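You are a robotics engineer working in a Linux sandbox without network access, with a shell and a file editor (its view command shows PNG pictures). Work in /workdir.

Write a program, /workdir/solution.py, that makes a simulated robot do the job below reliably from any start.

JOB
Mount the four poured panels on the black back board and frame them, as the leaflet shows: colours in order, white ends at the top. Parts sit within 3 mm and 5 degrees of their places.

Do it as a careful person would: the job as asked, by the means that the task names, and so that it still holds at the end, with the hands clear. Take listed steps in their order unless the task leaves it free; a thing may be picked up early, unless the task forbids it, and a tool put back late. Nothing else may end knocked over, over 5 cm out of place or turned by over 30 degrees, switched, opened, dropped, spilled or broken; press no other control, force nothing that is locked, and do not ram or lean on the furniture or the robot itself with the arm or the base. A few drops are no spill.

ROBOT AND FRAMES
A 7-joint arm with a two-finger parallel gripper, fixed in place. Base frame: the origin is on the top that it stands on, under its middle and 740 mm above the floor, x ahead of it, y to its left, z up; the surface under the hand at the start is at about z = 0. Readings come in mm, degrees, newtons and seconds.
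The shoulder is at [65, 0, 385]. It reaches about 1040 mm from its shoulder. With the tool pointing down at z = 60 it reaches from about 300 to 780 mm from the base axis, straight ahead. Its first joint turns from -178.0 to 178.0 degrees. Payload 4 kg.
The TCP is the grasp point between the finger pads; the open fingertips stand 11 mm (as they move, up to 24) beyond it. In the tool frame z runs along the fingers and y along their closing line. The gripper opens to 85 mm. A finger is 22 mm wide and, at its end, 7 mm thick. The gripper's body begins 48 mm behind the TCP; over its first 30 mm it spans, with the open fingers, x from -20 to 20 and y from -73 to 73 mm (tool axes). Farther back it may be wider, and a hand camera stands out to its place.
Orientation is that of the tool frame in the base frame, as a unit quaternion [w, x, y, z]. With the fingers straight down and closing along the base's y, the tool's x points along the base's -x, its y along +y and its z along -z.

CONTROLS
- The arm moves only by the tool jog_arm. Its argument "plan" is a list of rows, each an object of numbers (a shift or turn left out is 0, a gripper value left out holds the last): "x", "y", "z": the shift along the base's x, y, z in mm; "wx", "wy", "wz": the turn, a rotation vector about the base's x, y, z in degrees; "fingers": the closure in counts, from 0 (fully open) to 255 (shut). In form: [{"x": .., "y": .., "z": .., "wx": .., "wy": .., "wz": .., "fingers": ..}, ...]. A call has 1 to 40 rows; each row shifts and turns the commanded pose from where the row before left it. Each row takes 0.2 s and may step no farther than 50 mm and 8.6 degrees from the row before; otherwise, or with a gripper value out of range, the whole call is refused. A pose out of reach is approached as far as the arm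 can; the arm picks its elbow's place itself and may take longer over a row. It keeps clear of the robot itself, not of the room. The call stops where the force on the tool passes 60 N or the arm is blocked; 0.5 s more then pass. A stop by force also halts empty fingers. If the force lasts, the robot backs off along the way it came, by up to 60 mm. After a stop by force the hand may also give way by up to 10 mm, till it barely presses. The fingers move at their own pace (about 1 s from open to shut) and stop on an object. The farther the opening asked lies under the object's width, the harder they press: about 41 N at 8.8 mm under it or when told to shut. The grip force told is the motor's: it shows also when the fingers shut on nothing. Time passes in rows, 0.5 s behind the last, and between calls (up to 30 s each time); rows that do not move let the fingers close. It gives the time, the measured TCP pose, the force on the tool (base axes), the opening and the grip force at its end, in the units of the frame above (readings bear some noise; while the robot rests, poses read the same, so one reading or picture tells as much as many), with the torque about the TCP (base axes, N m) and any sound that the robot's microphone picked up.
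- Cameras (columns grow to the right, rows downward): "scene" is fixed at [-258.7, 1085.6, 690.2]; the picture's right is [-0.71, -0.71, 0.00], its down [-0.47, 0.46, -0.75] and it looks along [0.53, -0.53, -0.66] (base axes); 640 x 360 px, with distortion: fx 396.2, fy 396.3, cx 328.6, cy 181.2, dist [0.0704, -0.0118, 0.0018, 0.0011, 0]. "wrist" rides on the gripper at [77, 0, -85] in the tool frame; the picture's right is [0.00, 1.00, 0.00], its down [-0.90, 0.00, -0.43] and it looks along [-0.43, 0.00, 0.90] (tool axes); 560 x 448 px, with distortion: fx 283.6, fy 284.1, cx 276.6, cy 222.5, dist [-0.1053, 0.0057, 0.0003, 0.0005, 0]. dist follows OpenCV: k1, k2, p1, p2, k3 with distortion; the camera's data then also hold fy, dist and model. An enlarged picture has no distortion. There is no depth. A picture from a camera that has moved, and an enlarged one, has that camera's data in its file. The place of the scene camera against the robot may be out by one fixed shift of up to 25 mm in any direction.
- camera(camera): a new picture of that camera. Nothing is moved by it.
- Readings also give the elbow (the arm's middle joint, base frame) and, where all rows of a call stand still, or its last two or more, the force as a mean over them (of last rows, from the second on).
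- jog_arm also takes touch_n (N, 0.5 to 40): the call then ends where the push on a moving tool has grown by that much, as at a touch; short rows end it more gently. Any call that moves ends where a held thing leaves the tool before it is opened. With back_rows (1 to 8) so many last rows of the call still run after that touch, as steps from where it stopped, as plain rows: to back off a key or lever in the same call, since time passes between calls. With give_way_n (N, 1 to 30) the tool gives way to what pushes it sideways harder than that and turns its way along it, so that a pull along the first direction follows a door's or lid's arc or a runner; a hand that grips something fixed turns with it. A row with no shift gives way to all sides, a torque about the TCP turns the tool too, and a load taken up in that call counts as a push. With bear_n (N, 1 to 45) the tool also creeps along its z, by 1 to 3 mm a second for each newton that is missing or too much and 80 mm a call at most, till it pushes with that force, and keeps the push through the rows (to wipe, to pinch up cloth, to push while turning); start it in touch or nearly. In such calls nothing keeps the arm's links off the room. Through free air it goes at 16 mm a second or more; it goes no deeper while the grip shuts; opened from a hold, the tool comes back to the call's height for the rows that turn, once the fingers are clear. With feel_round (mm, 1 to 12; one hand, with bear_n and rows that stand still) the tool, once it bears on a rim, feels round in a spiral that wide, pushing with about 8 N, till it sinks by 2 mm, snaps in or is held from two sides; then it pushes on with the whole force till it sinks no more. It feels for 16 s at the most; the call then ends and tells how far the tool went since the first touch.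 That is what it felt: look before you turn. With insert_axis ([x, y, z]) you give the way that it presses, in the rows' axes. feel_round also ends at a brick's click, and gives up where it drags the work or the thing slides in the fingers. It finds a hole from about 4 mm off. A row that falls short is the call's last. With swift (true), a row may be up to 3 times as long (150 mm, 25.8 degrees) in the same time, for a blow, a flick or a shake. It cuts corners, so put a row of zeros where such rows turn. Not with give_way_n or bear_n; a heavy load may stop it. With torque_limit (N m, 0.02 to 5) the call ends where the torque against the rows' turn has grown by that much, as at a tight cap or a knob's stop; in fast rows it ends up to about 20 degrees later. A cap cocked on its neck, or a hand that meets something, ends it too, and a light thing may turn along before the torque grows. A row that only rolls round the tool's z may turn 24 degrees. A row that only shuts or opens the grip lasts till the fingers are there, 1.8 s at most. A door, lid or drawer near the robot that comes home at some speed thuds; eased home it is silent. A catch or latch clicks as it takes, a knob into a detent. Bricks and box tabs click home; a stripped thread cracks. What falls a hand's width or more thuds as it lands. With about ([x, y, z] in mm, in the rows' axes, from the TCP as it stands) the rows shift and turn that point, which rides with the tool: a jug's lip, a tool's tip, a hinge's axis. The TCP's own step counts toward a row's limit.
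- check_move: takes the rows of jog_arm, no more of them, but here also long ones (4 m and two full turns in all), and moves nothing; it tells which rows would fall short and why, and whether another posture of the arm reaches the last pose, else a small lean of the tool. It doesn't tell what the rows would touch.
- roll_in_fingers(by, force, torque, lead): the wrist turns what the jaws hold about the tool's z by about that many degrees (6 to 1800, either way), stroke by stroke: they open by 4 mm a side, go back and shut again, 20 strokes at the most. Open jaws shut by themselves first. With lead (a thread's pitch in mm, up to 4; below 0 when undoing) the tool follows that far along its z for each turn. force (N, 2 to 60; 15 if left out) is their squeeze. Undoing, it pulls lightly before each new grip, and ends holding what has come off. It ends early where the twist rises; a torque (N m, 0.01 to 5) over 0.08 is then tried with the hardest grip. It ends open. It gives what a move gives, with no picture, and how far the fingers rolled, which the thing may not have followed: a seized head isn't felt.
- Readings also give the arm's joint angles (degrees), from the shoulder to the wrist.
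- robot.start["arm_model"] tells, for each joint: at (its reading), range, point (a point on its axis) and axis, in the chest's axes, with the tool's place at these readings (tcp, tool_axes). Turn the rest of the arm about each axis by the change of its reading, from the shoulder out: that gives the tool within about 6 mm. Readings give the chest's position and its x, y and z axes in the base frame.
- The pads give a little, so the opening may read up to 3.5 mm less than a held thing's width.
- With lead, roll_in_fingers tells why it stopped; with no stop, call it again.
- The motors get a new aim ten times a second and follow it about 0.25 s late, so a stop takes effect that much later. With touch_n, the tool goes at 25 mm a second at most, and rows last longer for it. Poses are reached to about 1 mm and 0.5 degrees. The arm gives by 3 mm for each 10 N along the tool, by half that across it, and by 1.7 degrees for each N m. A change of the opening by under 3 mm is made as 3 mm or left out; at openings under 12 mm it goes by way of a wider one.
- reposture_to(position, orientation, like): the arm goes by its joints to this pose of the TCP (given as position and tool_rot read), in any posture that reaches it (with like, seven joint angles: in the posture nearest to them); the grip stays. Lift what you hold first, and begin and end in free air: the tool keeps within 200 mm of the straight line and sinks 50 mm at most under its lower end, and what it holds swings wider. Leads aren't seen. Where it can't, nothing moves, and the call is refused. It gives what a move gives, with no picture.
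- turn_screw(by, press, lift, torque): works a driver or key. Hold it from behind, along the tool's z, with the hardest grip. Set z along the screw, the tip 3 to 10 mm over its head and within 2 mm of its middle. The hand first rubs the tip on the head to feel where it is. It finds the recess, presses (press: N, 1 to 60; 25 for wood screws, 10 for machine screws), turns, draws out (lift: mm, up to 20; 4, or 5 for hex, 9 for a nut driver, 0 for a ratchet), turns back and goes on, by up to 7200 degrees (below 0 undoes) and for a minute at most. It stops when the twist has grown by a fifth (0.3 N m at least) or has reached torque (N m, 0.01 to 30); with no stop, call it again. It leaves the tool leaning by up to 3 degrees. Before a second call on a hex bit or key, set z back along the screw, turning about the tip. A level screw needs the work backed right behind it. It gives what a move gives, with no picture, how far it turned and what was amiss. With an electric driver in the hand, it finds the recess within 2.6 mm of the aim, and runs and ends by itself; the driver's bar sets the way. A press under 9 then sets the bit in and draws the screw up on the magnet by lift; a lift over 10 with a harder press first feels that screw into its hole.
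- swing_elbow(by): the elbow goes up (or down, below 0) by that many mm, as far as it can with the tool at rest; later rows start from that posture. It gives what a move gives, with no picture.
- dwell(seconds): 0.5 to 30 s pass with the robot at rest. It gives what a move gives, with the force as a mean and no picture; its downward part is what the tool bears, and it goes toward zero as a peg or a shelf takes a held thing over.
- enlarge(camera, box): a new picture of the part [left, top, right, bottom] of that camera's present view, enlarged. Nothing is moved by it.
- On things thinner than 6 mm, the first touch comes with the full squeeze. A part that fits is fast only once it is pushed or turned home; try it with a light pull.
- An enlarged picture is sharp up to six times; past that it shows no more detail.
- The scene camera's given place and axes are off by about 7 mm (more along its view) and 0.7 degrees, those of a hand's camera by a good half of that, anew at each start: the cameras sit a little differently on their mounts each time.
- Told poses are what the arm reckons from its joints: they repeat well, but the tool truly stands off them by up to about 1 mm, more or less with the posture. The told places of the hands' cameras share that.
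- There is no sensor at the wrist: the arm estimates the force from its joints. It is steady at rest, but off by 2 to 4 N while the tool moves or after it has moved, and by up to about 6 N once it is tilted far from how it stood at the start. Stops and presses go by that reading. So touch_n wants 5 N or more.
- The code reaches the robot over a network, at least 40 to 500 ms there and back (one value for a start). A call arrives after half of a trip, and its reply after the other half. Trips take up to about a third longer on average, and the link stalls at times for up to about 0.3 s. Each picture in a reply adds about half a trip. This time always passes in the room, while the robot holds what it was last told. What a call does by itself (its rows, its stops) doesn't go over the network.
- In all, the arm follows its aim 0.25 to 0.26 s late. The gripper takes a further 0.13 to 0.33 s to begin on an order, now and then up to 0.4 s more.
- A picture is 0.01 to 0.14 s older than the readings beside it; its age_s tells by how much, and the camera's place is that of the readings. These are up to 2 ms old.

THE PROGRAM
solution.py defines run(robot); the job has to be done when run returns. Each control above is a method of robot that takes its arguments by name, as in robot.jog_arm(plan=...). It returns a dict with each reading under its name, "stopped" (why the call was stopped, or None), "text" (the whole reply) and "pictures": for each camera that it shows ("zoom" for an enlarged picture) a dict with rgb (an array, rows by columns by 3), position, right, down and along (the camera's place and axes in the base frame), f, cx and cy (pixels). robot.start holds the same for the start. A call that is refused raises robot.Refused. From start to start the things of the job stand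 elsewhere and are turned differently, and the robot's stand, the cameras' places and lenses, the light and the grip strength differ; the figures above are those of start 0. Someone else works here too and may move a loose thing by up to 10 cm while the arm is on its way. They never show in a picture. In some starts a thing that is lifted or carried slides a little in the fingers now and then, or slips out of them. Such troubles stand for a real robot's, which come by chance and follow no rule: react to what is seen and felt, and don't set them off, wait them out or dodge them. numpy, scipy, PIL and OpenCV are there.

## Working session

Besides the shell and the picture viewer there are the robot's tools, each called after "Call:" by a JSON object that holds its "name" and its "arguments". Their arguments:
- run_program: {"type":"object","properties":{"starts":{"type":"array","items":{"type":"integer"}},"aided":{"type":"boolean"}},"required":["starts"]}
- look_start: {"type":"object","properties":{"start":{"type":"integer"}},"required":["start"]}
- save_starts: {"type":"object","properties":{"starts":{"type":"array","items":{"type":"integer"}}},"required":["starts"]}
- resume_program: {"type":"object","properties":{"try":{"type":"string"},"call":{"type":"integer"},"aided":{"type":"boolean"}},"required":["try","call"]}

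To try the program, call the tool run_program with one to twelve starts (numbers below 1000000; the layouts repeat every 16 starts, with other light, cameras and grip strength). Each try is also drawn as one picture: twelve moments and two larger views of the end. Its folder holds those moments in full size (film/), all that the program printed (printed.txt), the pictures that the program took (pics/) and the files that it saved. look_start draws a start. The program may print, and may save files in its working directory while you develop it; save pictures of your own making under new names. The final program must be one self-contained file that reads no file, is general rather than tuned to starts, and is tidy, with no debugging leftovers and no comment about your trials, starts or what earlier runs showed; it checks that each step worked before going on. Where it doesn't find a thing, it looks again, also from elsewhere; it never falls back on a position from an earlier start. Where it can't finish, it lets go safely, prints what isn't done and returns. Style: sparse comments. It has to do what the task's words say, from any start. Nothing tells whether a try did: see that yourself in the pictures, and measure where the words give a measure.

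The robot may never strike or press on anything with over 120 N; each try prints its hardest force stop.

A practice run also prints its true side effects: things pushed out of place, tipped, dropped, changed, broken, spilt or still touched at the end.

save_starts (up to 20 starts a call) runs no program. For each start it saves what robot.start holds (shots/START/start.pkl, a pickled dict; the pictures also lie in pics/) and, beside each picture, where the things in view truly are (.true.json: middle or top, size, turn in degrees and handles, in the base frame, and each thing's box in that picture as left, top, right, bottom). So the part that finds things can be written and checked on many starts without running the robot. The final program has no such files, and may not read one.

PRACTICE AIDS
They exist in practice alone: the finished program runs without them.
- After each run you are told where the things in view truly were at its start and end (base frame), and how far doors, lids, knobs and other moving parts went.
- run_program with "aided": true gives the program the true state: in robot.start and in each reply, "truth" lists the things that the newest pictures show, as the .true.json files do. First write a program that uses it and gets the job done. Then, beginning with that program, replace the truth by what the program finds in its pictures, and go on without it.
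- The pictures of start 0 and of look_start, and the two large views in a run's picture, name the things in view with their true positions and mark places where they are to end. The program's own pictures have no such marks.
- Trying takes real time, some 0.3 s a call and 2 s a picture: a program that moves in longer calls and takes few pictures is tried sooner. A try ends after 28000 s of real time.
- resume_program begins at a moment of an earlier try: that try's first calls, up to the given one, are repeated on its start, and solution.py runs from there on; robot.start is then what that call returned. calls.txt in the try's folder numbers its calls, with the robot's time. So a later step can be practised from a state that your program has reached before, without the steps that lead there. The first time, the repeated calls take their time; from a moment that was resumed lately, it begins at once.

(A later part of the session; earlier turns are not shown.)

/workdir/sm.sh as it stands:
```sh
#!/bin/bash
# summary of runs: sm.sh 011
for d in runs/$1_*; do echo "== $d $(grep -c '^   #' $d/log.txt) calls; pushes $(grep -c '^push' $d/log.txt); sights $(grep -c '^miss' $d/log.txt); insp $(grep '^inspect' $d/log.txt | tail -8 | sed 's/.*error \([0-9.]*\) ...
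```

```bash
cd /workdir; cat v.py | sed -n 400,690p; cat dev.py dev_tip.py lay.py h.py
```

```text
    scale = norm(gradient) + 1e-9
    n = int(np.clip(reach * np.median(scale), 2, 40)) + 3
    across = np.arange(-n, n + 1)[:, None] * normal[:, None, None]
    profile = view.pixels(along[:, :, None] + across).mean(1) @ OPPONENT.T
    change = norm(profile[:, 2:] - profile[:, :-2])
    level = profile[..., 0].mean(1, keepdims=True) + 25
    before, here, after = change[:, :-2], change[:, 1:-1], change[:, 2:]
    strength = np.where((here > before) & (here >= after), here / level, 0)
    offset = np.arange(2 - n, n - 1) + .5 * (after - before) / np.maximum(2 * here - before - after, 1e-6)
    best = np.argsort(-strength, axis=1)[:, :peaks]
    strength = np.take_along_axis(strength, best, 1)
    offset = np.where(strength > 0, np.take_along_axis(offset, best, 1), 0)
    return dict(offset=offset / scale[:, None], strength=strength ** 2 / (strength ** 2 + .07 ** 2),
                direction=gradient / scale[:, None], scale=scale, at=at, normal=normal)


def measure(model, T, views, reach):
    """Edge evidence of all views for a model, which lists its segments for a view and a pose."""
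    rows = []
    for index, view in enumerate(views):
        mid, half, weight = model(view, T)
        if len(mid):
            row = edge_peaks(view, apply(T, mid), half @ T[:3, :3].T, reach)
            rows.append(dict(row, mid=mid, half=half, weight=weight, view=np.full(len(mid), index)))
    return {key: np.concatenate([row[key] for row in rows]) for key in rows[0]} if rows else None


def match(evidence, moved, spread):
    """For each segment the likeliest edge's offset, and the trust in it."""
    sigma = np.maximum(spread, .7 / evidence['scale'])[:, None]
    odds = evidence['strength'] * np.exp(-.5 * ((evidence['offset'] - moved[:, None]) / sigma) ** 2)
    total = odds.sum(1)
    sharp = odds ** 2 + 1e-30
    return (sharp * evidence['offset']).sum(1) / sharp.sum(1), total / (total + .25)


def fit(model, T, views, leeway, spreads=(3., 1.5, .7, .3), prior=None):
    """Move a model onto the edges in the views. `leeway` bounds each of its six freedoms."""
    prior = T if prior is None else prior
    stiffness = np.diag(1 / np.square(leeway, dtype=float))
    evidence = None
    for spread in spreads:
        evidence = measure(model, T, views, 2.5 * spread + .5)
        if evidence is None:
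            break
        d = evidence['direction'] @ T[:3, :3]
        J = np.hstack([d, np.radians(np.cross(evidence['mid'], d))])
        noise = np.maximum(.5 * spread + .1, .5 / evidence['scale'])
        pull, step = untwist(inv(T) @ prior), np.zeros(6)
        for _ in range(5):
            target, trust = match(evidence, J @ step, spread)
            JW = J.T * (trust * evidence['weight'] / noise ** 2)
            step = np.linalg.solve(JW @ J + stiffness, JW @ target + stiffness @ pull)
        T = T @ twist(step)
        evidence['target'], evidence['trust'] = match(evidence, J @ step, spread)
        miss = abs(evidence['offset'] - (J @ step)[:, None]) / np.maximum(.5, 1.2 / evidence['scale'])[:, None]
        evidence['hit'] = (evidence['strength'] * ramp(miss, 1.5, .5)).max(1)
    return T, evidence


def share(evidence, chosen=True):
    """The share of the chosen segments that lie on an edge."""
    if evidence is None:
        return 0.
    weight = evidence['weight'] * chosen
    return float(weight @ evidence['hit'] / (weight.sum() + .5))


def best_fit(fits):
    return max(fits, key=lambda result: share(result[1]))


def solid_model(solid, others=(), outline_only=False):
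    def model(view, T):
        mid, half, weight = solid.edges(T, view.eye, outline_only)
        seen = view.sees(apply(T, mid), others)
        return mid[seen], half[seen], weight[seen]
    return model


def board_model(mounted=(), pegs=PEGS):
    """The board's outline, the pegs' rims and the parts on it, given as (kind, pose on the board)."""
    turn = np.radians(np.arange(0, 360, 45))
    ring = np.c_[np.cos(turn), np.sin(turn), 0 * turn]
    rims = (pegs[:, None] + ring * PEG_RADIUS + [0, 0, PEG_TOP - 1]).reshape(-1, 3)
    tangents = np.tile(ring[:, [1, 0, 2]] * [-.5, .5, 0], (len(pegs), 1))

    def model(view, T):
        bodies = [(SOLIDS[kind], T @ place) for kind, place in mounted]
        mid, half, weight = BOARD.edges(T, view.eye, outline_only=True)
        groups = [(mid, half, weight, bodies), (rims, tangents, np.full(len(rims), .6), bodies)]
        for i, (kind, place) in enumerate(mounted):
            mid, half, weight = SOLIDS[kind].edges(T @ place, view.eye, outline_only=True)
            groups.append((apply(place, mid), half @ place[:3, :3].T, .2 * weight, bodies[:i] + bodies[i + 1:]))
        seen = np.concatenate([view.sees(apply(T, group[0]), group[3]) for group in groups])
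        return [np.concatenate([group[k] for group in groups])[seen] for k in range(3)]
    return model


def on_pegs(evidence):
    return norm(evidence['half']) < 1


def calibrate(views, fits):
    """The camera's true mount and the board's pose that explain all views of the board."""
    mount, T = np.eye(4), level(fits[-1][0])
    for _ in range(2):
        def residuals(v):
            rows = [v[:6] / [6, 6, 6, 1, 1, 1]]
            for view, (_, e) in zip(views, fits):
                view.set_mount(twist(v[:6]))
                u = view.project(apply(T @ pose(v[6], v[7], 0, v[8]), e['mid']))
                error = ((u - e['at']) * e['normal']).sum(1) / e['scale'] - e['target']
                rows.append(error * np.sqrt(e['trust'] * e['weight']) / .3)
            return np.concatenate(rows)

        solution = least_squares(residuals, np.r_[untwist(mount), 0, 0, 0], loss='soft_l1')
        v = solution.x
        error = .3 * np.median(abs(residuals(v)))
        mount, T = twist(v[:6]), T @ pose(v[6], v[7], 0, v[8])
        fits = [fit(board_model(), T, [view], [1, 1, 1, .3, .3, .3], (.7, .3)) for view in views]
    return mount, T, error


# ---------------------------------------------------------------- parts in pictures

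def surface_points(kind, T, view):
    """Points on the faces that the view sees; of a panel's poured face only the painted stretch."""
    length, width, height = size(kind)
    xs = np.linspace(-.38 * length, .38 * length, 15)
    eye = apply(inv(T), view.eye)
    faces = []
    for axis, extent, other in ((2, height, width), (1, width, height)):
        side = np.sign(eye[axis])
        if abs(eye[axis]) - extent / 2 > .25 * norm(eye):
            painted = xs[xs < 12] if kind in COLOURS and axis == 2 and side > 0 else xs
            across = np.linspace(-.3 * other, .3 * other, 5)
            flat = [side * extent / 2]
            faces.append(grid(painted, across, flat) if axis == 2 else grid(painted, flat, across))
    points = apply(T, np.vstack(faces)) if faces else np.zeros((0, 3))
    return points[view.sees(points)]


def colour_share(kind, T, views, points=None):
    values = []
    for view in views:
        at = surface_points(kind, T, view) if points is None else apply(T, points)
        at = at[view.sees(at)]
        if len(at):
            values.append(likeness(kind, *view.tones(at)[1:]))
    return float(np.concatenate(values).mean()) if values else 0.


def at_ends(evidence):
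    return abs(evidence['half'][:, 0]) < .9 * norm(evidence['half'])


def end_to_end(evidence):
    """From 0 to 1: how well the sides and the ends of a part lie on edges in the first view."""
    if evidence is None:
        return 0.
    ends, chosen = at_ends(evidence), evidence['view'] == 0
    return .6 * share(evidence, chosen & ~ends) + .4 * share(evidence, chosen & ends)


def grade(kind, T, views, evidence):
    """From 0 to 1: how well a fitted part agrees with the pictures in its edges, ends and colour."""
    if evidence is None:
        return 0.
    ends = [share(evidence, at_ends(evidence) & (side * evidence['mid'][:, 0] > 0)) for side in (-1, 1)]
    value = .5 * share(evidence, ~at_ends(evidence)) + .15 * max(ends) + .35 * min(ends)
    value *= ramp(colour_share(kind, T, views), *((-.05, .2) if kind in COLOURS else (0, .5)))
    if kind in COLOURS and abs(T[2, 2]) > .5:
        up = np.sign(T[2, 2])
        painted = colour_share(kind, T, views, grid([48, 52, 56, 60], [-12, -6, 0, 6, 12], [8 * up]))
        value *= 1 - .7 * (painted if up > 0 else 1 - painted)
    return float(value)


def quarter_turns(T):
    """By how many quarter turns a part is rolled about its length."""
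    return round(np.degrees(np.arctan2(T[2, 1], T[2, 2])) / 90) % 4


def section(kind, T):
    """Width and height of a part as it lies."""
    return size(kind)[1:][::-1 if quarter_turns(T) % 2 else 1]


def lies_flat(T):
    return slope(T @ pose(roll=-90 * quarter_turns(T))) < 1


def rolled(leeway, turns):
    """A leeway for an upright part, in the axes of one that is rolled by so many quarter turns."""
    return np.take(leeway, [0, 2, 1, 3, 5, 4] if turns % 2 else range(6))


def leeway_of(T, flat):
    return rolled((15, 15, .7, .1, .1, 10), quarter_turns(T)) if flat else (15, 15, 10, 8, 8, 10)


def fit_part(kind, guesses, views, others, flat, enough=.8):
    """The best (grade, pose) reached from these guesses."""
    model = solid_model(SOLIDS[kind], others)
    results = []
    for guess in guesses:
        T, evidence = fit(model, guess, views, leeway_of(guess, flat))
        results.append((grade(kind, T, views, evidence), T))
        if results[-1][0] > enough:
            break
    for _, guess in sorted(results, key=first, reverse=True)[:3]:
        T, evidence = fit(model, guess, views, leeway_of(guess, flat), (1.5, .7, .3))
        results.append((grade(kind, T, views, evidence), T))
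    return max(results, key=first)


def at_height(T, eye, z):
    """The same guess, moved along the line of sight to another height."""
    ray = T[:3, 3] - eye
    return shifted(T, ray * (z - T[2, 3]) / ray[2])


def flat_guesses(kind, T, eye, floor, rolls):
    guesses = []
    for roll, x in grid(rolls, [0, 6, -6] + [-22] * (kind in COLOURS and any(rolls))):
        for flip in (0,) if kind in COLOURS or abs(roll) == 90 else (0, 180):
            rest = floor + section(kind, pose(roll=roll))[1] / 2
            guesses.append(at_height(pose(*T[:3, 3], heading(T)), eye, rest) @ pose(x, yaw=flip, roll=roll))
    return guesses


def tilted_guesses(kind, T, eye):
    guesses = []
    for floor, pitch in ((5, 0), (20, 0), (30, 0), (6, 3), (6, -3), (14, 7), (14, -7), (22, 12), (22, -12)):
        for roll in (0, 16, -16) if kind in COLOURS else (0, 25, -25, 90, -90):
            base = at_height(pose(*T[:3, 3], heading(T)), eye, floor + section(kind, pose(roll=roll))[1] / 2)
            for flip in (0,) if kind in COLOURS or abs(roll) == 90 else (0, 180):
                guesses.append(base @ pose(pitch=pitch) @ pose(yaw=flip, roll=roll))
    return guesses


def identify(kind, guess, views, others=(), thorough=True):
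    """Grade and pose of the part near a guess. Flat and upright goes first unless the pictures say otherwise."""
    def lying(near, rolls):
        on_tray, on_table = (fit_part(kind, flat_guesses(kind, near, eye, floor, rolls), views, others, True)
                             for floor in (TRAY_TOP, 0))
        return on_table if on_table[0] > on_tray[0] + (.03 if thorough else .1) else on_tray

    eye = views[0].eye
    value, T = lying(guess, [0])
    if value > (.8 if thorough else .6):
        return value, T
    free, U = fit_part(kind, [guess, T] + tilted_guesses(kind, guess, eye) * thorough, views, others, False)
    rivals = [(value, T), (free - .1, U), lying(U, [0])]
    for near in (guess, U)[:1 + thorough]:
        tumbled, V = lying(near, [90, -90, 180] if kind in COLOURS else [90, -90])
        rivals.append((tumbled - .05, V))
    return max(rivals, key=first)


def holes(kind, T):
    return apply(T, grid([-HOLE_X[kind], HOLE_X[kind]], [0], [-size(kind)[2] / 2]))


def hole_darkness(kind, T, view):
    """How much darker than the face beside them the holes look; None if the view does not show them."""
    centres = holes(kind, T)
    rays = view.eye - centres
    centres = centres[(rays @ -T[:3, 2] / norm(rays) > .25) & view.sees(centres)]
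    if not len(centres):
        return None
    inside, beside = ((view.tones(centres[:, None] + grid(xs, [-1, 0, 1], [0]) @ T[:3, :3].T)[0]).mean(1)
                      for xs in ([-1.5, 0, 1.5], [-10, -7, 7, 10]))
    return (beside - inside).min()


def holes_down(kind, T, views):
    """Of the two poses that a part's shape leaves open, the one that agrees with where its holes are seen."""
    def support(U):
        seen = [darkness for darkness in (hole_darkness(kind, U, view) for view in views) if darkness is not None]
        log('holes', seen)  #DEV
        return max(seen) - .15 if seen else 0

    return max(T, T @ pose(pitch=180), key=support)


# ---- dev only
import pickle, traceback, time as _time
np.set_printoptions(precision=2, suppress=True, linewidth=200)
_LOG = None
def log(*a):
    def f(x):
        if isinstance(x, (float, np.floating)): return '%.2f' % x
        if isinstance(x, (list, tuple)): return '(' + ', '.join(f(y) for y in x) + ')'
        return str(x)
    print(*[f(x) for x in a], file=_LOG, flush=True)
class _Rec:
    def __init__(s, robot):
        s._r = robot; s.start = robot.start; s.Refused = robot.Refused; s.calls = [('start', {}, s._strip(robot.start))]; s.t = _time.process_time()
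    def _strip(s, r):
        r = dict(r); r.pop('text', None)
        if r.get('pictures'): r['pictures'] = {k: dict(p, rgb=cv2.imencode('.png', np.asarray(p['rgb']))[1]) for k, p in r['pictures'].items()}
        return r
    def __getattr__(s, name):
        def call(**k):
            r = getattr(s._r, name)(**k); s.calls.append((name, k, s._strip(r)))
            if 'position' in r and name != 'check_move':
                extra = {a: b for a, b in r.items() if a not in ('stopped', 'text', 'clock', 'position', 'tool_rot', 'force', 'ft_torque', 'width', 'grasp_force', 'joint angles', 'elbow', "joints allow a turn about the tool's z of", 'chest position', 'chest axes', 'truth', 'pictures', 'mean force')}
                log('   #%d' % (len(s.calls) - 1), name[:3], len(k.get('plan', [])), {a: b for a, b in k.items() if a != 'plan'} or '', 't', r['clock'], str(r['position']), 'F', str(r['force']), 'w', r['width'], r['grasp_force'], 'J', str([int(x) for x in r['joint angles']]), 'Ez', int(r['elbow'][2]), (r['stopped'] or '')[:90], extra or '')
            else: log('   #%d' % (len(s.calls) - 1), name, k.get('box', k.get('camera')))
            return r
        return call
_run = run
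def run(robot):
    global _LOG
    _LOG = open('log.txt', 'w'); rec = _Rec(robot)
    try: _run(rec)
    except Exception:
        log(traceback.format_exc()); print(traceback.format_exc()[-600:])
    finally:
        log('cpu', _time.process_time() - rec.t); pickle.dump(rec.calls, open('rec.pkl', 'wb'))

# ---- dev test: tip two rails over, then do the job
def _work(self):
    self.keep_trying(lambda: self.get_bearings() or True, 2)
    for tray in sorted(self.trays, key=lambda T: self.arm.bearing(T[:3, 3])):
        self.keep_trying(lambda: self.survey(tray[:3, 3]) or True, 2)
    def tip(kind):
        part, view = self.find(kind)
        if quarter_turns(part.pose):
            self.loose.append(part); return True
        opts = []
        for cost, hold, opening in self.grasps(part, 'turn over'):
            tool = part.pose @ hold
            if self.margin(tool) > 0 and self.clearance(apply(tool, hand_skin(round(opening)))) > 1.5:
                with suppress(Trouble):
                    opts.append((cost + self.tipping_spot(Part(kind, inv(hold)), part.pose)[0] + abs(self.arm.roll(tool)) * .1, hold, opening))
        if not opts:
            self.loose.append(part); return True
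        _, hold, opening = min(opts, key=first)
        self.pick(part, view, Grasp(hold, opening, 'turn over'))
        self.turn_over()
        return True
    for kind in ('long', 'short'):
        log('===== TIP', kind)
        with suppress(Trouble): self.keep_trying(lambda: tip(kind), 3)
    for _ in range(3):
        for slot in SLOTS:
            if not self.is_mounted(slot):
                log('=====', slot.kind)
                self.keep_trying(lambda: self.fill(slot), 12)
        self.keep_trying(lambda: self.inspect(SLOTS) or True, 3)
        if len(self.mounted) == len(SLOTS):
            return
Job.work = _work
from h import *
import h,json,glob,pickle,time
def layout(n):
    start=pickle.load(open(f'shots/{n}/start.pkl','rb'))
    th={}
    for f in glob.glob(f'shots/{n}/pics/*.true.json'):
        for t in json.load(open(f))['things']: th[(t['name'],*t['centre'])]=t
    class R: pass
    R.start=start; j=Job(R)
    for t in th.values():
        x,y,z=t['centre']; yaw=t.get('yaw',0); nm=t['name']
        if nm=='black back board': j.board=pose(x,y,0,yaw)
        elif nm in('panel board','rail board'): j.trays.append(pose(x,y,0,yaw+(90 if t['size'][0]<t['size'][1] else 0)))
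        elif 'poured' in nm: j.loose.append(Part(nm.split()[0],pose(x,y,z,yaw+90)))
        elif 'oak rail' in nm: j.loose.append(Part(nm.split()[0],pose(x,y,z,yaw+180)))
        elif 'leaflet' in nm: j.leaflet=pose(x,y,0,yaw-90)@pose(85)
    scene=View(start['pictures']['scene'])
    if j.leaflet is None: j.watch_leaflet(scene)
    if len(j.trays)<2: j.trays=spot_trays(scene,j.board[:2,3],560)
    ahead=j.board[:2,3]-scene.eye[:2]; ahead=ahead/norm(ahead)-j.leaflet[:2,0]
    if j.board[:2,1]@ahead<0: j.board=j.board@pose(yaw=180)
    return j
import re,sys,pickle
exec(open('/workdir/solution.py').read())
_LOG=sys.stdout
class Run:
    def __init__(s,d):
        s.d='runs/'+d; s.calls=pickle.load(open(s.d+'/rec.pkl','rb')); s.log=open(s.d+'/log.txt').read()
        m=re.search(r'^board \[(.*?)\] (\S+) mount \[(.*?)\] grey \((.*?)\)',s.log,re.M)
        if m:
            f=lambda t:np.array([float(x) for x in t.replace(',',' ').split()])
            s.board=pose(*f(m[1]),0,float(m[2])); s.mount=twist(f(m[3])); s.grey=tuple(f(m[4]))
        else: s.mount=np.eye(4); s.grey=(0,0)
    def reply(s,i):
        r=dict(s.calls[i][2])
        if r.get('pictures'): r['pictures']={k:dict(p,rgb=cv2.imdecode(p['rgb'],1)) for k,p in r['pictures'].items()}
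        return r
    def job(s,i):
        class R: start=s.reply(0)
        j=Job(R); j.optics['wrist']=s.mount,s.grey; j.board=getattr(s,'board',None)
        j.arm.read([c[2] for c in s.calls[:i+1] if 'position' in c[2]][-1]); return j
    def view(s,i):
        j=s.job(i); (k,p),=s.reply(i)['pictures'].items()
        return View(p,blockers=[(so,j.arm.tool) for so in hand_solids(round(j.arm.width))]) if k=='scene' else View(p,s.mount,s.grey,[(so,j.arm.tool) for so in hand_solids(round(j.arm.width))])
def draw(view,models,s=2,crop=None,gain=1.):
    im=cv2.resize(np.clip(view.rgb*gain,0,255).astype(np.uint8),None,fx=s,fy=s,interpolation=cv2.INTER_CUBIC)
    for (model,T),c in zip(models,[(0,255,0),(255,0,0),(0,255,255),(255,0,255)]*5):
        if isinstance(model,Solid): model=solid_model(model)
        mid,half,w=model(view,T)
        for m,h in zip(mid,half):
            a,b=((view.project(apply(T,[m-h*.3,m+h*.3]))+.5)*s-.5)*16
            cv2.line(im,tuple(a.astype(int)),tuple(b.astype(int)),c,1,cv2.LINE_AA,4)
    if crop: im=im[int(crop[1]*s):int(crop[3]*s),int(crop[0]*s):int(crop[2]*s)]
    return im
def side(ims,name='t1.png'):
    h=max(len(i) for i in ims); cv2.imwrite(name,np.hstack([np.pad(i,((0,h-len(i)),(0,4),(0,0))) for i in ims])[...,::-1])
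```

```bash
cd /workdir; cp r.py r_v4.py; cp v.py v_v4.py; cat v.py r.py dev.py dev_tip.py > solution.py; python3 -m py_compile solution.py && echo ok
```

```text
ok
```

Call:
{"name": "run_program", "arguments": {"starts": [32,38,33,29]}}

```text
start 32: the program ran to its end; ended at 873 s after 540 calls; force stops 0; side effects: none; picture: runs/017_start32/film.png
truly, at the start (base frame, mm): black back board middle [287.0, 504.0, 10.0], turned -82.0 degrees; long oak rail middle [664.0, 516.0, 20.0], turned -79.0 degrees; long oak rail middle [558.0, 495.0, 20.0], turned -79.0 degrees; short oak rail middle [611.0, 506.0, 20.0], turned 101.0 degrees; short oak rail middle [482.0, 507.0, 20.0], turned -61.0 degrees; teal poured panel middle [-25.0, 420.0, 17.0], turned 0.0 degrees; purple poured panel middle [89.0, 650.0, 17.0], turned 69.0 degrees; pink poured panel middle [-69.0, 634.0, 17.0], turned 131.0 degrees; gold poured panel middle [54.0, 427.0, 17.0], turned 10.0 degrees; clean stir stick middle [-243.0, 273.0, 99.0], turned -159.0 degrees; clean stir stick middle [-211.0, 246.0, 99.0], turned 81.0 degrees; panel board middle [25.0, 500.0, 5.0], turned -180.0 degrees; clean stir stick middle [-251.0, 231.0, 99.0], turned -42.0 degrees; stick pot middle [-235.0, 250.0, 65.0], turned -90.0 degrees; gold bottle lid middle [-351.0, 557.0, 38.0], turned to 0.0 degrees (shut 0.0, open 150.0); gold bottle cap middle [-361.0, 557.0, 38.0], turned -88.0 degrees
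truly, at the end (base frame, mm): black back board middle [287.0, 506.0, 10.0], turned -82.0 degrees; long oak rail middle [372.0, 518.0, 22.0], turned 98.0 degrees; long oak rail middle [526.0, 489.0, 17.0], turned 116.0 degrees; short oak rail middle [611.0, 506.0, 20.0], turned 101.0 degrees; short oak rail middle [476.0, 503.0, 20.0], turned -67.0 degrees; teal poured panel middle [275.0, 589.0, 19.0], turned -82.0 degrees; purple poured panel middle [283.0, 533.0, 19.0], turned -82.0 degrees; pink poured panel middle [290.0, 478.0, 19.0], turned -82.0 degrees; gold poured panel middle [299.0, 423.0, 19.0], turned -82.0 degrees; rail board middle [584.0, 501.0, 5.0], turned -169.0 degrees; picture leaflet middle [406.0, 177.0, 133.0], turned 172.0 degrees
truly, parts that move: gold bottle lid turns from 0 (shut) to 150 (open) degrees: 0 at the start, 0 to 0 on the way, 0 at the end; medium pump slides from 0 (shut) to 18 (open) mm: -0 at the start, -0 to -0 on the way, -0 at the end; berry bottle lid turns from 0 (shut) to 150 (open) degrees: 0 at the start, 0 to 0 on the way, 0 at the end
Stopped: a part does not stay on its pegs
Not mounted: long rail, short rail, short rail

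start 38: the program ran to its end; ended at 625 s after 411 calls; force stops 0; side effects: none; picture: runs/017_start38/film.png
truly, at the start (base frame, mm): black back board middle [492.0, 202.0, 10.0], turned -148.0 degrees; long oak rail middle [805.0, -27.0, 20.0], turned -151.0 degrees; long oak rail middle [671.0, 35.0, 20.0], turned -132.0 degrees; short oak rail middle [711.0, -1.0, 20.0], turned 48.0 degrees; short oak rail middle [631.0, 72.0, 20.0], turned -132.0 degrees; teal poured panel middle [166.0, 391.0, 17.0], turned -14.0 degrees; purple poured panel middle [445.0, 422.0, 17.0], turned -33.0 degrees; pink poured panel middle [312.0, 548.0, 17.0], turned -22.0 degrees; gold poured panel middle [292.0, 317.0, 17.0], turned 141.0 degrees; panel board middle [304.0, 410.0, 5.0], turned 141.0 degrees; clean stir stick middle [-50.0, 436.0, 99.0], turned 156.0 degrees; clean stir stick middle [-46.0, 394.0, 99.0], turned 36.0 degrees; gold bottle lid middle [75.0, 713.0, 38.0], turned to 0.0 degrees (shut 0.0, open 150.0); gold bottle cap middle [68.0, 720.0, 38.0], turned -133.0 degrees; stick pot middle [-60.0, 414.0, 65.0], turned -135.0 degrees; clean stir stick middle [-85.0, 411.0, 99.0], turned -87.0 degrees
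truly, at the end (base frame, mm): black back board middle [492.0, 202.0, 10.0], turned -148.0 degrees; long oak rail middle [446.0, 276.0, 22.0], turned -148.0 degrees; long oak rail middle [539.0, 129.0, 22.0], turned 32.0 degrees; short oak rail middle [600.0, 271.0, 22.0], turned 122.0 degrees; short oak rail middle [385.0, 134.0, 22.0], turned -58.0 degrees; teal poured panel middle [563.0, 247.0, 19.0], turned -148.0 degrees; purple poured panel middle [516.0, 218.0, 19.0], turned -148.0 degrees; pink poured panel middle [469.0, 187.0, 19.0], turned -148.0 degrees; gold poured panel middle [422.0, 157.0, 19.0], turned -148.0 degrees; picture leaflet middle [367.0, -113.0, 133.0], turned 146.0 degrees; rail board middle [691.0, 17.0, 5.0], turned 138.0 degrees; panel board middle [304.0, 410.0, 5.0], turned 141.0 degrees
truly, parts that move: gold bottle lid turns from 0 (shut) to 150 (open) degrees: 0 at the start, 0 to 0 on the way, 0 at the end; medium pump slides from 0 (shut) to 18 (open) mm: -0 at the start, -0 to -0 on the way, -0 at the end; berry bottle lid turns from 0 (shut) to 150 (open) degrees: 0 at the start, 0 to 0 on the way, 0 at the end
All four panels are mounted and framed.

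start 33: the program ran to its end; ended at 541 s after 402 calls; force stops 0; side effects: none; picture: runs/017_start33/film.png
truly, at the start (base frame, mm): black back board middle [305.0, 527.0, 10.0], turned 178.0 degrees; long oak rail middle [680.0, 517.0, 20.0], turned -90.0 degrees; long oak rail middle [551.0, 489.0, 20.0], turned 89.0 degrees; short oak rail middle [625.0, 501.0, 20.0], turned 87.0 degrees; short oak rail middle [501.0, 530.0, 20.0], turned 88.0 degrees; teal poured panel middle [-55.0, 443.0, 17.0], turned 98.0 degrees; purple poured panel middle [88.0, 672.0, 14.0], turned -86.0 degrees; pink poured panel middle [-64.0, 577.0, 17.0], turned -8.0 degrees; gold poured panel middle [79.0, 398.0, 17.0], turned 15.0 degrees; panel board middle [29.0, 501.0, 5.0], turned 179.0 degrees; clean stir stick middle [-211.0, 246.0, 99.0], turned 80.0 degrees; clean stir stick middle [-243.0, 273.0, 99.0], turned -159.0 degrees; clean stir stick middle [-251.0, 231.0, 99.0], turned -42.0 degrees; stick pot middle [-235.0, 250.0, 65.0], turned -90.0 degrees
truly, at the end (base frame, mm): black back board middle [305.0, 527.0, 10.0], turned 178.0 degrees; long oak rail middle [680.0, 517.0, 20.0], turned -90.0 degrees; long oak rail middle [551.0, 489.0, 20.0], turned 89.0 degrees; short oak rail middle [625.0, 501.0, 20.0], turned 87.0 degrees; short oak rail middle [494.0, 661.0, 17.0], turned 91.0 degrees; purple poured panel middle [70.0, 621.0, 30.0], turned 119.0 degrees; pink poured panel middle [-57.0, 551.0, 17.0], turned -7.0 degrees; gold poured panel middle [85.0, 370.0, 17.0], turned 14.0 degrees; panel board middle [39.0, 481.0, 5.0], turned -179.0 degrees
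truly, parts that move: gold bottle lid turns from 0 (shut) to 150 (open) degrees: 0 at the start, 0 to 0 on the way, 0 at the end; medium pump slides from 0 (shut) to 18 (open) mm: -0 at the start, -0 to -0 on the way, -0 at the end; violet bottle lid turns from 0 (shut) to 150 (open) degrees: 0 at the start, 0 to 0 on the way, 0 at the end; teal bottle lid turns from 0 (shut) to 150 (open) degrees: 0 at the start, 0 to 0 on the way, 0 at the end; berry bottle lid turns from 0 (shut) to 150 (open) degrees: 0 at the start, 0 to 0 on the way, 0 at the end
Stopped: the fingers did not close on the part
Not mounted: purple panel, pink panel, gold panel, long rail, long rail, short rail, short rail

start 29: the program ran to its end; ended at 530 s after 311 calls; force stops 0; side effects: none; picture: runs/017_start29/film.png
truly, at the start (base frame, mm): black back board middle [309.0, 471.0, 10.0], turned -83.0 degrees; long oak rail middle [675.0, 504.0, 20.0], turned 100.0 degrees; long oak rail middle [557.0, 512.0, 20.0], turned -91.0 degrees; short oak rail middle [611.0, 511.0, 20.0], turned 89.0 degrees; short oak rail middle [503.0, 513.0, 20.0], turned -91.0 degrees; teal poured panel middle [-50.0, 401.0, 17.0], turned -3.0 degrees; purple poured panel middle [124.0, 626.0, 17.0], turned 170.0 degrees; pink poured panel middle [6.0, 616.0, 17.0], turned -154.0 degrees; gold poured panel middle [97.0, 421.0, 17.0], turned -176.0 degrees; panel board middle [41.0, 497.0, 5.0], turned -176.0 degrees; picture leaflet middle [431.0, 172.0, 133.0], turned -173.0 degrees
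truly, at the end (base frame, mm): black back board middle [309.0, 472.0, 10.0], turned -83.0 degrees; long oak rail middle [222.0, 462.0, 22.0], turned -83.0 degrees; long oak rail middle [395.0, 483.0, 22.0], turned 97.0 degrees; short oak rail middle [324.0, 347.0, 22.0], turned 7.0 degrees; short oak rail middle [293.0, 599.0, 22.0], turned -173.0 degrees; teal poured panel middle [298.0, 555.0, 19.0], turned -83.0 degrees; purple poured panel middle [305.0, 500.0, 19.0], turned -83.0 degrees; pink poured panel middle [312.0, 445.0, 19.0], turned -83.0 degrees; gold poured panel middle [319.0, 389.0, 19.0], turned -83.0 degrees; picture leaflet middle [431.0, 172.0, 133.0], turned -173.0 degrees; rail board middle [584.0, 512.0, 5.0], turned 179.0 degrees; panel board middle [41.0, 497.0, 5.0], turned -176.0 degrees
truly, parts that move: gold bottle lid turns from 0 (shut) to 150 (open) degrees: 0 at the start, 0 to 0 on the way, 0 at the end
All four panels are mounted and framed.
```

```bash
cd /workdir; ./sm.sh 017 150 30
```

```text
== runs/017_start29 311 calls; pushes 9; sights 23; insp 0.3 0.5 0.5 0.7 1.3 2.0 1.8 1.9 
   short: push 6 height 9.7
== runs/017_start32 540 calls; pushes 5; sights 11; insp 0.3 0.7 0.6 0.8 0.5 
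== runs/017_start33 402 calls; pushes 1; sights 4; insp 1.1 
   purple: TROUBLE the fingers did not close on the part
== runs/017_start38 411 calls; pushes 8; sights 24; insp 0.6 0.5 0.3 0.7 1.6 2.0 2.1 2.5 
   TIP: TROUBLE there is no free spot for the part
```

View /workdir/runs/017_start33/film.png

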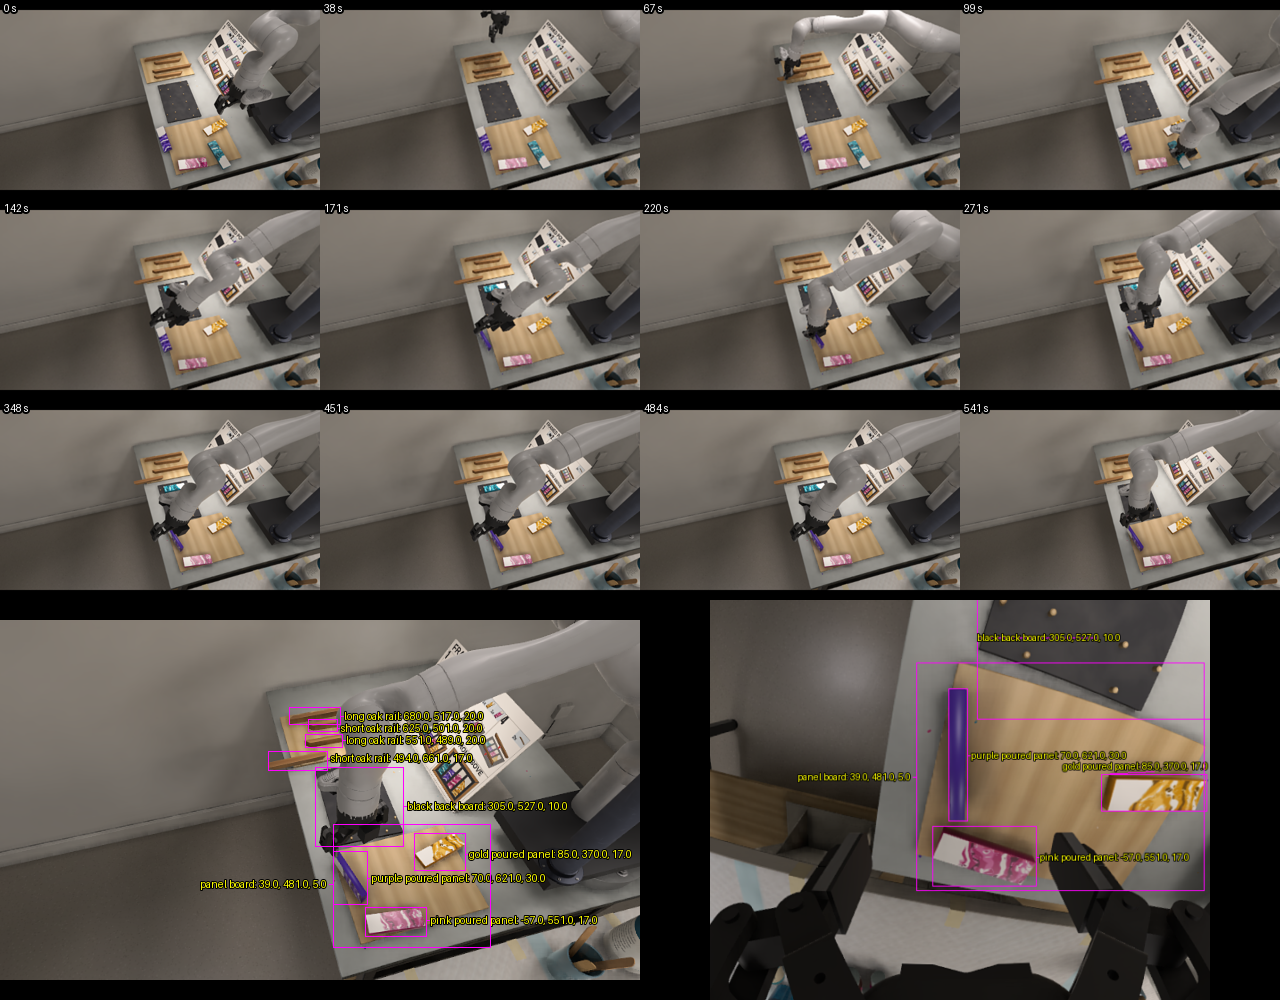

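```bash
cd /workdir; awk '/^===== purple/{p=1} p' runs/017_start33/log.txt | grep -v '^travel\|^stock\|^leaflet\|^spot\|camera\|enlarge' | cut -c1-210 | head -90
```

```text
===== purple
   #80 jog 11  t 124.70 [-51.0, 431.6, 304.5] F [0.2, -1.6, -1.4] w 85.20 0.00 J [84, 27, -29, 94, 14, 62, -13] Ez 759  
   #82 jog 4  t 128.60 [31.7, 489.2, 303.4] F [-0.8, -2.5, -0.4] w 85.20 0.00 J [77, 32, -25, 85, 14, 65, -11] Ez 742  
tray [-0.4   0.05 -0.42 -0.    0.02 -0.03] 0.84
   #84 jog 6  t 133.50 [86.2, 633.8, 208.4] F [-0.4, -2.3, 0.7] w 85.20 0.10 J [79, 55, -19, 56, 17, 69, -9] Ez 624  
find purple grade 0.77 [ 89.03 671.34  15.4 ] yaw 2.9 slope 12.2
   #87 jog 12  t 139.50 [65.8, 519.6, 196.4] F [0.6, -0.5, -1.6] w 85.20 0.10 J [89, 40, 0, 88, 0, 50, -86] Ez 703  
   #90 jog 6  t 141.60 [44.0, 689.6, 247.6] F [-0.8, -2.0, 1.6] w 85.20 0.20 J [95, 40, 4, 89, 0, 15, -90] Ez 703  
refind purple grade 0.56 [ 88.62 671.03  15.43] yaw 2.9 slope 15.6
grasp bring nearer (0.00, 0.00, 20.00, 8.00, 10.00, 2.50) opening 67.90 cost 45 slack 7 roll -82 margin 7
   #94 jog 8  t 147.40 [79.3, 683.8, 123.9] F [-0.4, -0.9, -0.4] w 85.20 0.10 J [98, 73, 10, 33, 7, 78, -83] Ez 506  
   #95 jog 1  t 148.60 [79.2, 684.0, 124.1] F [0.0, -0.8, 0.0] w 68.00 0.00 J [98, 73, 10, 33, 7, 78, -83] Ez 507  
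hover [ 0.05  0.7  -0.58  0.11  0.68  0.73] share 0.90
   #97 jog 4  t 150.10 [81.5, 676.6, 64.1] F [1.2, -1.7, -2.6] w 68.00 0.10 J [98, 75, 10, 38, 7, 70, -84] Ez 486  
hover [-0.02  0.62 -0.5   0.11  0.69  0.69] share 0.88
   #99 jog 6 {'touch_n': 8} t 152.10 [82.2, 674.1, 40.4] F [1.5, -0.2, -0.3] w 68.00 0.00 J [98, 77, 10, 38, 7, 68, -84] Ez 473  
at grasp [ 0.47 -0.32 -0.21 -0.06  0.11  0.05]
hover [ 0.01  0.66 -0.56  0.09  0.73  0.73] share 0.76
   #101 jog 1  t 154.00 [82.1, 675.6, 42.4] F [1.4, -0.3, 1.0] w 16.00 41.90 J [98, 77, 10, 39, 7, 67, -84] Ez 477  
   #102 jog 1  t 155.60 [82.0, 674.0, 40.6] F [-0.2, -1.4, -1.4] w 67.70 0.20 J [98, 77, 10, 38, 7, 68, -84] Ez 474  
TROUBLE the fingers did not close on the part
   #103 jog 3  t 156.80 [81.7, 673.9, 111.0] F [1.2, 0.1, -2.2] w 67.70 0.00 J [98, 71, 10, 39, 7, 73, -83] Ez 518  
   #104 jog 1  t 158.20 [81.6, 673.6, 109.8] F [2.0, 0.0, -1.3] w 84.80 0.00 J [98, 71, 10, 39, 7, 73, -83] Ez 517  
   #105 jog 13  t 161.40 [87.7, 641.7, 206.2] F [-1.2, -2.0, -0.9] w 84.80 0.00 J [81, 56, -15, 53, 13, 71, -6] Ez 616  
find purple grade 0.73 [ 91.8  672.34  21.46] yaw 13.2 slope 90.0
   #108 jog 11  t 168.30 [96.6, 520.0, 202.4] F [-0.1, -1.2, 0.0] w 84.80 0.10 J [86, 40, 1, 87, -1, 51, -71] Ez 705  
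   #111 jog 6  t 170.50 [19.7, 682.4, 247.4] F [2.3, -2.4, 1.4] w 84.80 0.00 J [99, 40, 7, 90, 0, 15, -82] Ez 707  
refind purple grade 0.65 [ 91.94 672.43  21.72] yaw 13.2 slope 90.0
holes ()
holes (0.97)
grasp bring nearer (180.00, 0.00, 0.00, -4.00, 0.00, 8.00) opening 32.20 cost 28 slack 6 roll -75 margin 6
   #115 jog 6  t 176.50 [90.9, 680.2, 119.7] F [0.5, -0.9, -1.1] w 84.80 0.00 J [88, 71, 3, 35, -2, 76, -73] Ez 520  
   #116 jog 1  t 178.10 [90.9, 680.0, 119.7] F [0.4, -1.1, -0.8] w 32.50 0.10 J [88, 71, 3, 35, -2, 76, -73] Ez 520  
hover [-0.    0.17  0.44  0.    0.09  0.02] share 0.83
   #118 jog 4  t 179.60 [91.4, 676.2, 59.4] F [-0.8, -0.3, -1.1] w 32.50 0.10 J [88, 75, 3, 36, -2, 71, -73] Ez 487  
hover [-0.4   0.6   0.3  -0.    0.07  0.05] share 0.83
   #120 jog 6 {'touch_n': 8} t 181.60 [91.8, 675.0, 37.0] F [1.0, -2.9, 0.1] w 32.50 0.10 J [88, 77, 3, 36, -2, 69, -73] Ez 476  
at grasp [ 0.04 -0.44 -1.33 -0.19 -0.11  0.16]
hover [ 0.08  0.27  0.27 -0.02  0.08  0.07] share 0.77
   #122 jog 1  t 183.10 [91.8, 674.9, 36.9] F [1.2, -3.0, 0.3] w 16.00 41.20 J [88, 77, 3, 37, -2, 69, -73] Ez 476  
   #123 jog 6  t 184.80 [91.6, 674.6, 80.2] F [1.1, -1.9, -1.9] w 16.00 41.90 J [88, 73, 3, 37, -2, 72, -73] Ez 503  
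hold 0.75 steady 0.75 sunk 0.58  [-1.34 -0.01 -0.25 -0.   -0.05  0.01]
   #125 jog 4  t 187.00 [70.1, 620.6, 83.8] F [0.9, -0.7, -1.7] w 16.00 41.80 J [89, 61, 2, 65, -2, 52, -73] Ez 584  
hold 0.84 steady 0.76 sunk 0.62 kept 0.76  [-0.  0.  0.  0. -0. -0.]
   #127 jog 5  t 188.70 [70.1, 620.7, 51.2] F [0.1, -2.2, 1.2] w 16.00 41.60 J [89, 64, 1, 65, -2, 49, -73] Ez 563  
   #128 jog 10 {'touch_n': 6} t 190.70 [70.3, 621.7, 45.3] F [0.1, -2.4, -0.5] w 16.00 41.20 J [89, 65, 1, 65, -2, 49, -73] Ez 559 stopped in row 7: the force on the tool changed by as much as was asked; the co
   #129 jog 1  t 191.90 [69.9, 620.6, 45.6] F [0.6, -2.3, -1.1] w 29.90 0.10 J [89, 65, 1, 65, -2, 49, -73] Ez 559  
   #130 jog 3  t 193.10 [69.9, 620.7, 109.9] F [0.3, -2.6, -1.1] w 29.90 0.00 J [89, 59, 2, 65, -2, 55, -73] Ez 599  
   #131 jog 1  t 194.70 [69.9, 620.7, 109.6] F [0.2, -2.6, -1.2] w 85.20 0.00 J [89, 59, 2, 65, -2, 55, -73] Ez 599  
   #132 jog 11  t 197.50 [71.4, 592.5, 220.8] F [-0.2, -1.1, -0.3] w 85.20 0.10 J [80, 48, -17, 68, 14, 64, -8] Ez 664  
find purple grade 0.82 [ 69.59 620.48  30.4 ] yaw -165.7 slope 90.0
   #135 jog 11  t 203.60 [76.1, 467.6, 211.7] F [-1.5, -1.9, -1.7] w 85.20 0.10 J [88, 33, 1, 98, -1, 47, -72] Ez 734  
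   #138 jog 7  t 205.90 [0.8, 688.4, 246.8] F [-1.1, -2.6, 0.1] w 85.20 0.00 J [97, 46, 3, 69, 0, 44, -81] Ez 675  
refind purple grade 0.74 [ 69.58 620.42  31.06] yaw -165.7 slope 90.0
holes ()
holes (1.08)
grasp bring nearer (0.00, 0.00, 0.00, 0.00, 0.00, 2.50) opening 31.00 cost 4 slack 81 roll -75 margin 81
   #142 jog 5  t 211.40 [70.3, 619.9, 122.9] F [-1.5, -2.1, 0.3] w 85.20 0.00 J [89, 58, 1, 65, -1, 56, -73] Ez 607  
   #143 jog 1  t 213.00 [70.2, 619.9, 122.8] F [-1.6, -2.1, 0.3] w 31.30 0.10 J [89, 58, 1, 65, -1, 56, -73] Ez 607  
hover [-1.05  0.41  0.15 -0.    0.11 -0.  ] share 0.82
   #145 jog 4  t 214.50 [68.5, 620.3, 61.4] F [-0.9, 0.3, 1.3] w 31.30 0.00 J [89, 63, 1, 66, -1, 50, -73] Ez 571  
hover [-0.53  0.52  0.26 -0.    0.09  0.  ] share 0.67
   #147 jog 6 {'touch_n': 8} t 216.40 [68.7, 620.4, 36.8] F [0.8, -0.4, -0.1] w 31.30 0.10 J [89, 66, 1, 65, -2, 48, -73] Ez 554  
at grasp [-0.33  0.06  0.03  0.06 -0.34  0.18]
hover [-0.06  0.7   0.2  -0.    0.08  0.02] share 0.78
   #149 jog 1  t 217.90 [68.7, 620.4, 37.0] F [0.8, -0.3, 0.1] w 16.00 41.90 J [89, 66, 1, 65, -2, 48, -73] Ez 555  
   #150 jog 5  t 219.50 [68.9, 620.4, 71.8] F [-0.2, -2.6, -2.9] w 16.00 41.60 J [89, 62, 1, 65, -2, 51, -73] Ez 577  
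hold 0.78 steady 0.78 sunk 0.74  [ 0.1   0.17 -0.19  0.   -0.05  0.02]
   #152 jog 2  t 221.10 [69.9, 619.9, 75.4] F [-1.3, -1.6, -2.5] w 16.00 41.70 J [89, 62, 1, 65, -2, 52, -73] Ez 579  
hold 0.86 steady 0.79 sunk 0.72 kept 0.78  [-0. -0. -0.  0.  0. -0.]
   #154 jog 4  t 222.60 [70.1, 620.1, 47.3] F [0.5, -1.0, 1.1] w 16.00 41.50 J [89, 65, 1, 65, -2, 49, -73] Ez 561  
   #155 jog 13 {'touch_n': 6} t 225.10 [69.6, 621.0, 37.2] F [0.0, -1.3, 0.5] w 16.00 41.20 J [89, 66, 1, 64, -2, 48, -73] Ez 554 stopped in row 10: the force on the tool changed by as much as was asked; the co
   #156 jog 1  t 226.30 [69.6, 621.0, 37.0] F [-0.1, -1.2, -0.3] w 29.90 0.00 J [89, 66, 1, 64, -2, 48, -73] Ez 554  
   #157 jog 4  t 227.70 [70.1, 620.1, 110.2] F [0.0, -2.0, 0.0] w 29.90 0.00 J [89, 59, 1, 65, -2, 55, -73] Ez 598  
   #158 jog 1  t 229.70 [70.2, 620.0, 109.7] F [0.6, -1.3, -0.2] w 85.20 0.10 J [89, 59, 1, 65, -1, 55, -73] Ez 598  
   #159 jog 11  t 232.50 [70.5, 592.0, 222.3] F [0.2, -1.5, 0.0] w 85.20 0.00 J [80, 48, -17, 68, 14, 65, -9] Ez 663  
find purple grade 0.82 [ 70.51 621.24  30.48] yaw 14.0 slope 90.0
   #162 jog 11  t 238.80 [76.2, 468.6, 210.8] F [0.0, 0.1, -1.7] w 85.20 0.10 J [88, 34, 1, 98, -1, 47, -73] Ez 732  
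   #165 jog 7  t 241.10 [2.7, 689.4, 247.6] F [0.0, -2.0, -0.3] w 85.20 0.20 J [97, 46, 3, 69, 0, 44, -81] Ez 676  
refind purple grade 0.72 [ 70.58 620.99  31.14] yaw 14.1 slope 90.0
holes (0.98)
holes ()
grasp bring nearer (0.00, 0.00, 0.00, 0.00, 0.00, 2.50) opening 31.00 cost 4 slack 81 roll -75 margin 81
   #169 jog 5  t 247.10 [70.8, 620.6, 122.1] F [0.4, -1.5, -1.3] w 85.20 0.00 J [89, 58, 1, 65, -1, 56, -73] Ez 606  
   #170 jog 1  t 248.70 [70.4, 620.9, 122.4] F [0.0, -0.8, -0.9] w 31.60 0.10 J [89, 58, 1, 65, -1, 56, -74] Ez 605  
hover [-0.79  0.34  0.5  -0.    0.17 -0.  ] share 0.82
   #172 jog 4  t 250.20 [69.6, 621.2, 62.0] F [-1.2, -2.0, 0.0] w 31.60 0.00 J [89, 64, 1, 64, -1, 51, -73] Ez 569  
hover [-0.44  0.55  0.45 -0.    0.13  0.  ] share 0.63
   #174 jog 7 {'touch_n': 8} t 252.30 [71.1, 620.9, 37.1] F [-0.4, -2.6, -0.9] w 31.60 0.10 J [89, 66, 1, 65, -2, 48, -73] Ez 555  
at grasp [ 0.92  0.66 -0.22  0.3  -0.3   0.26]
```

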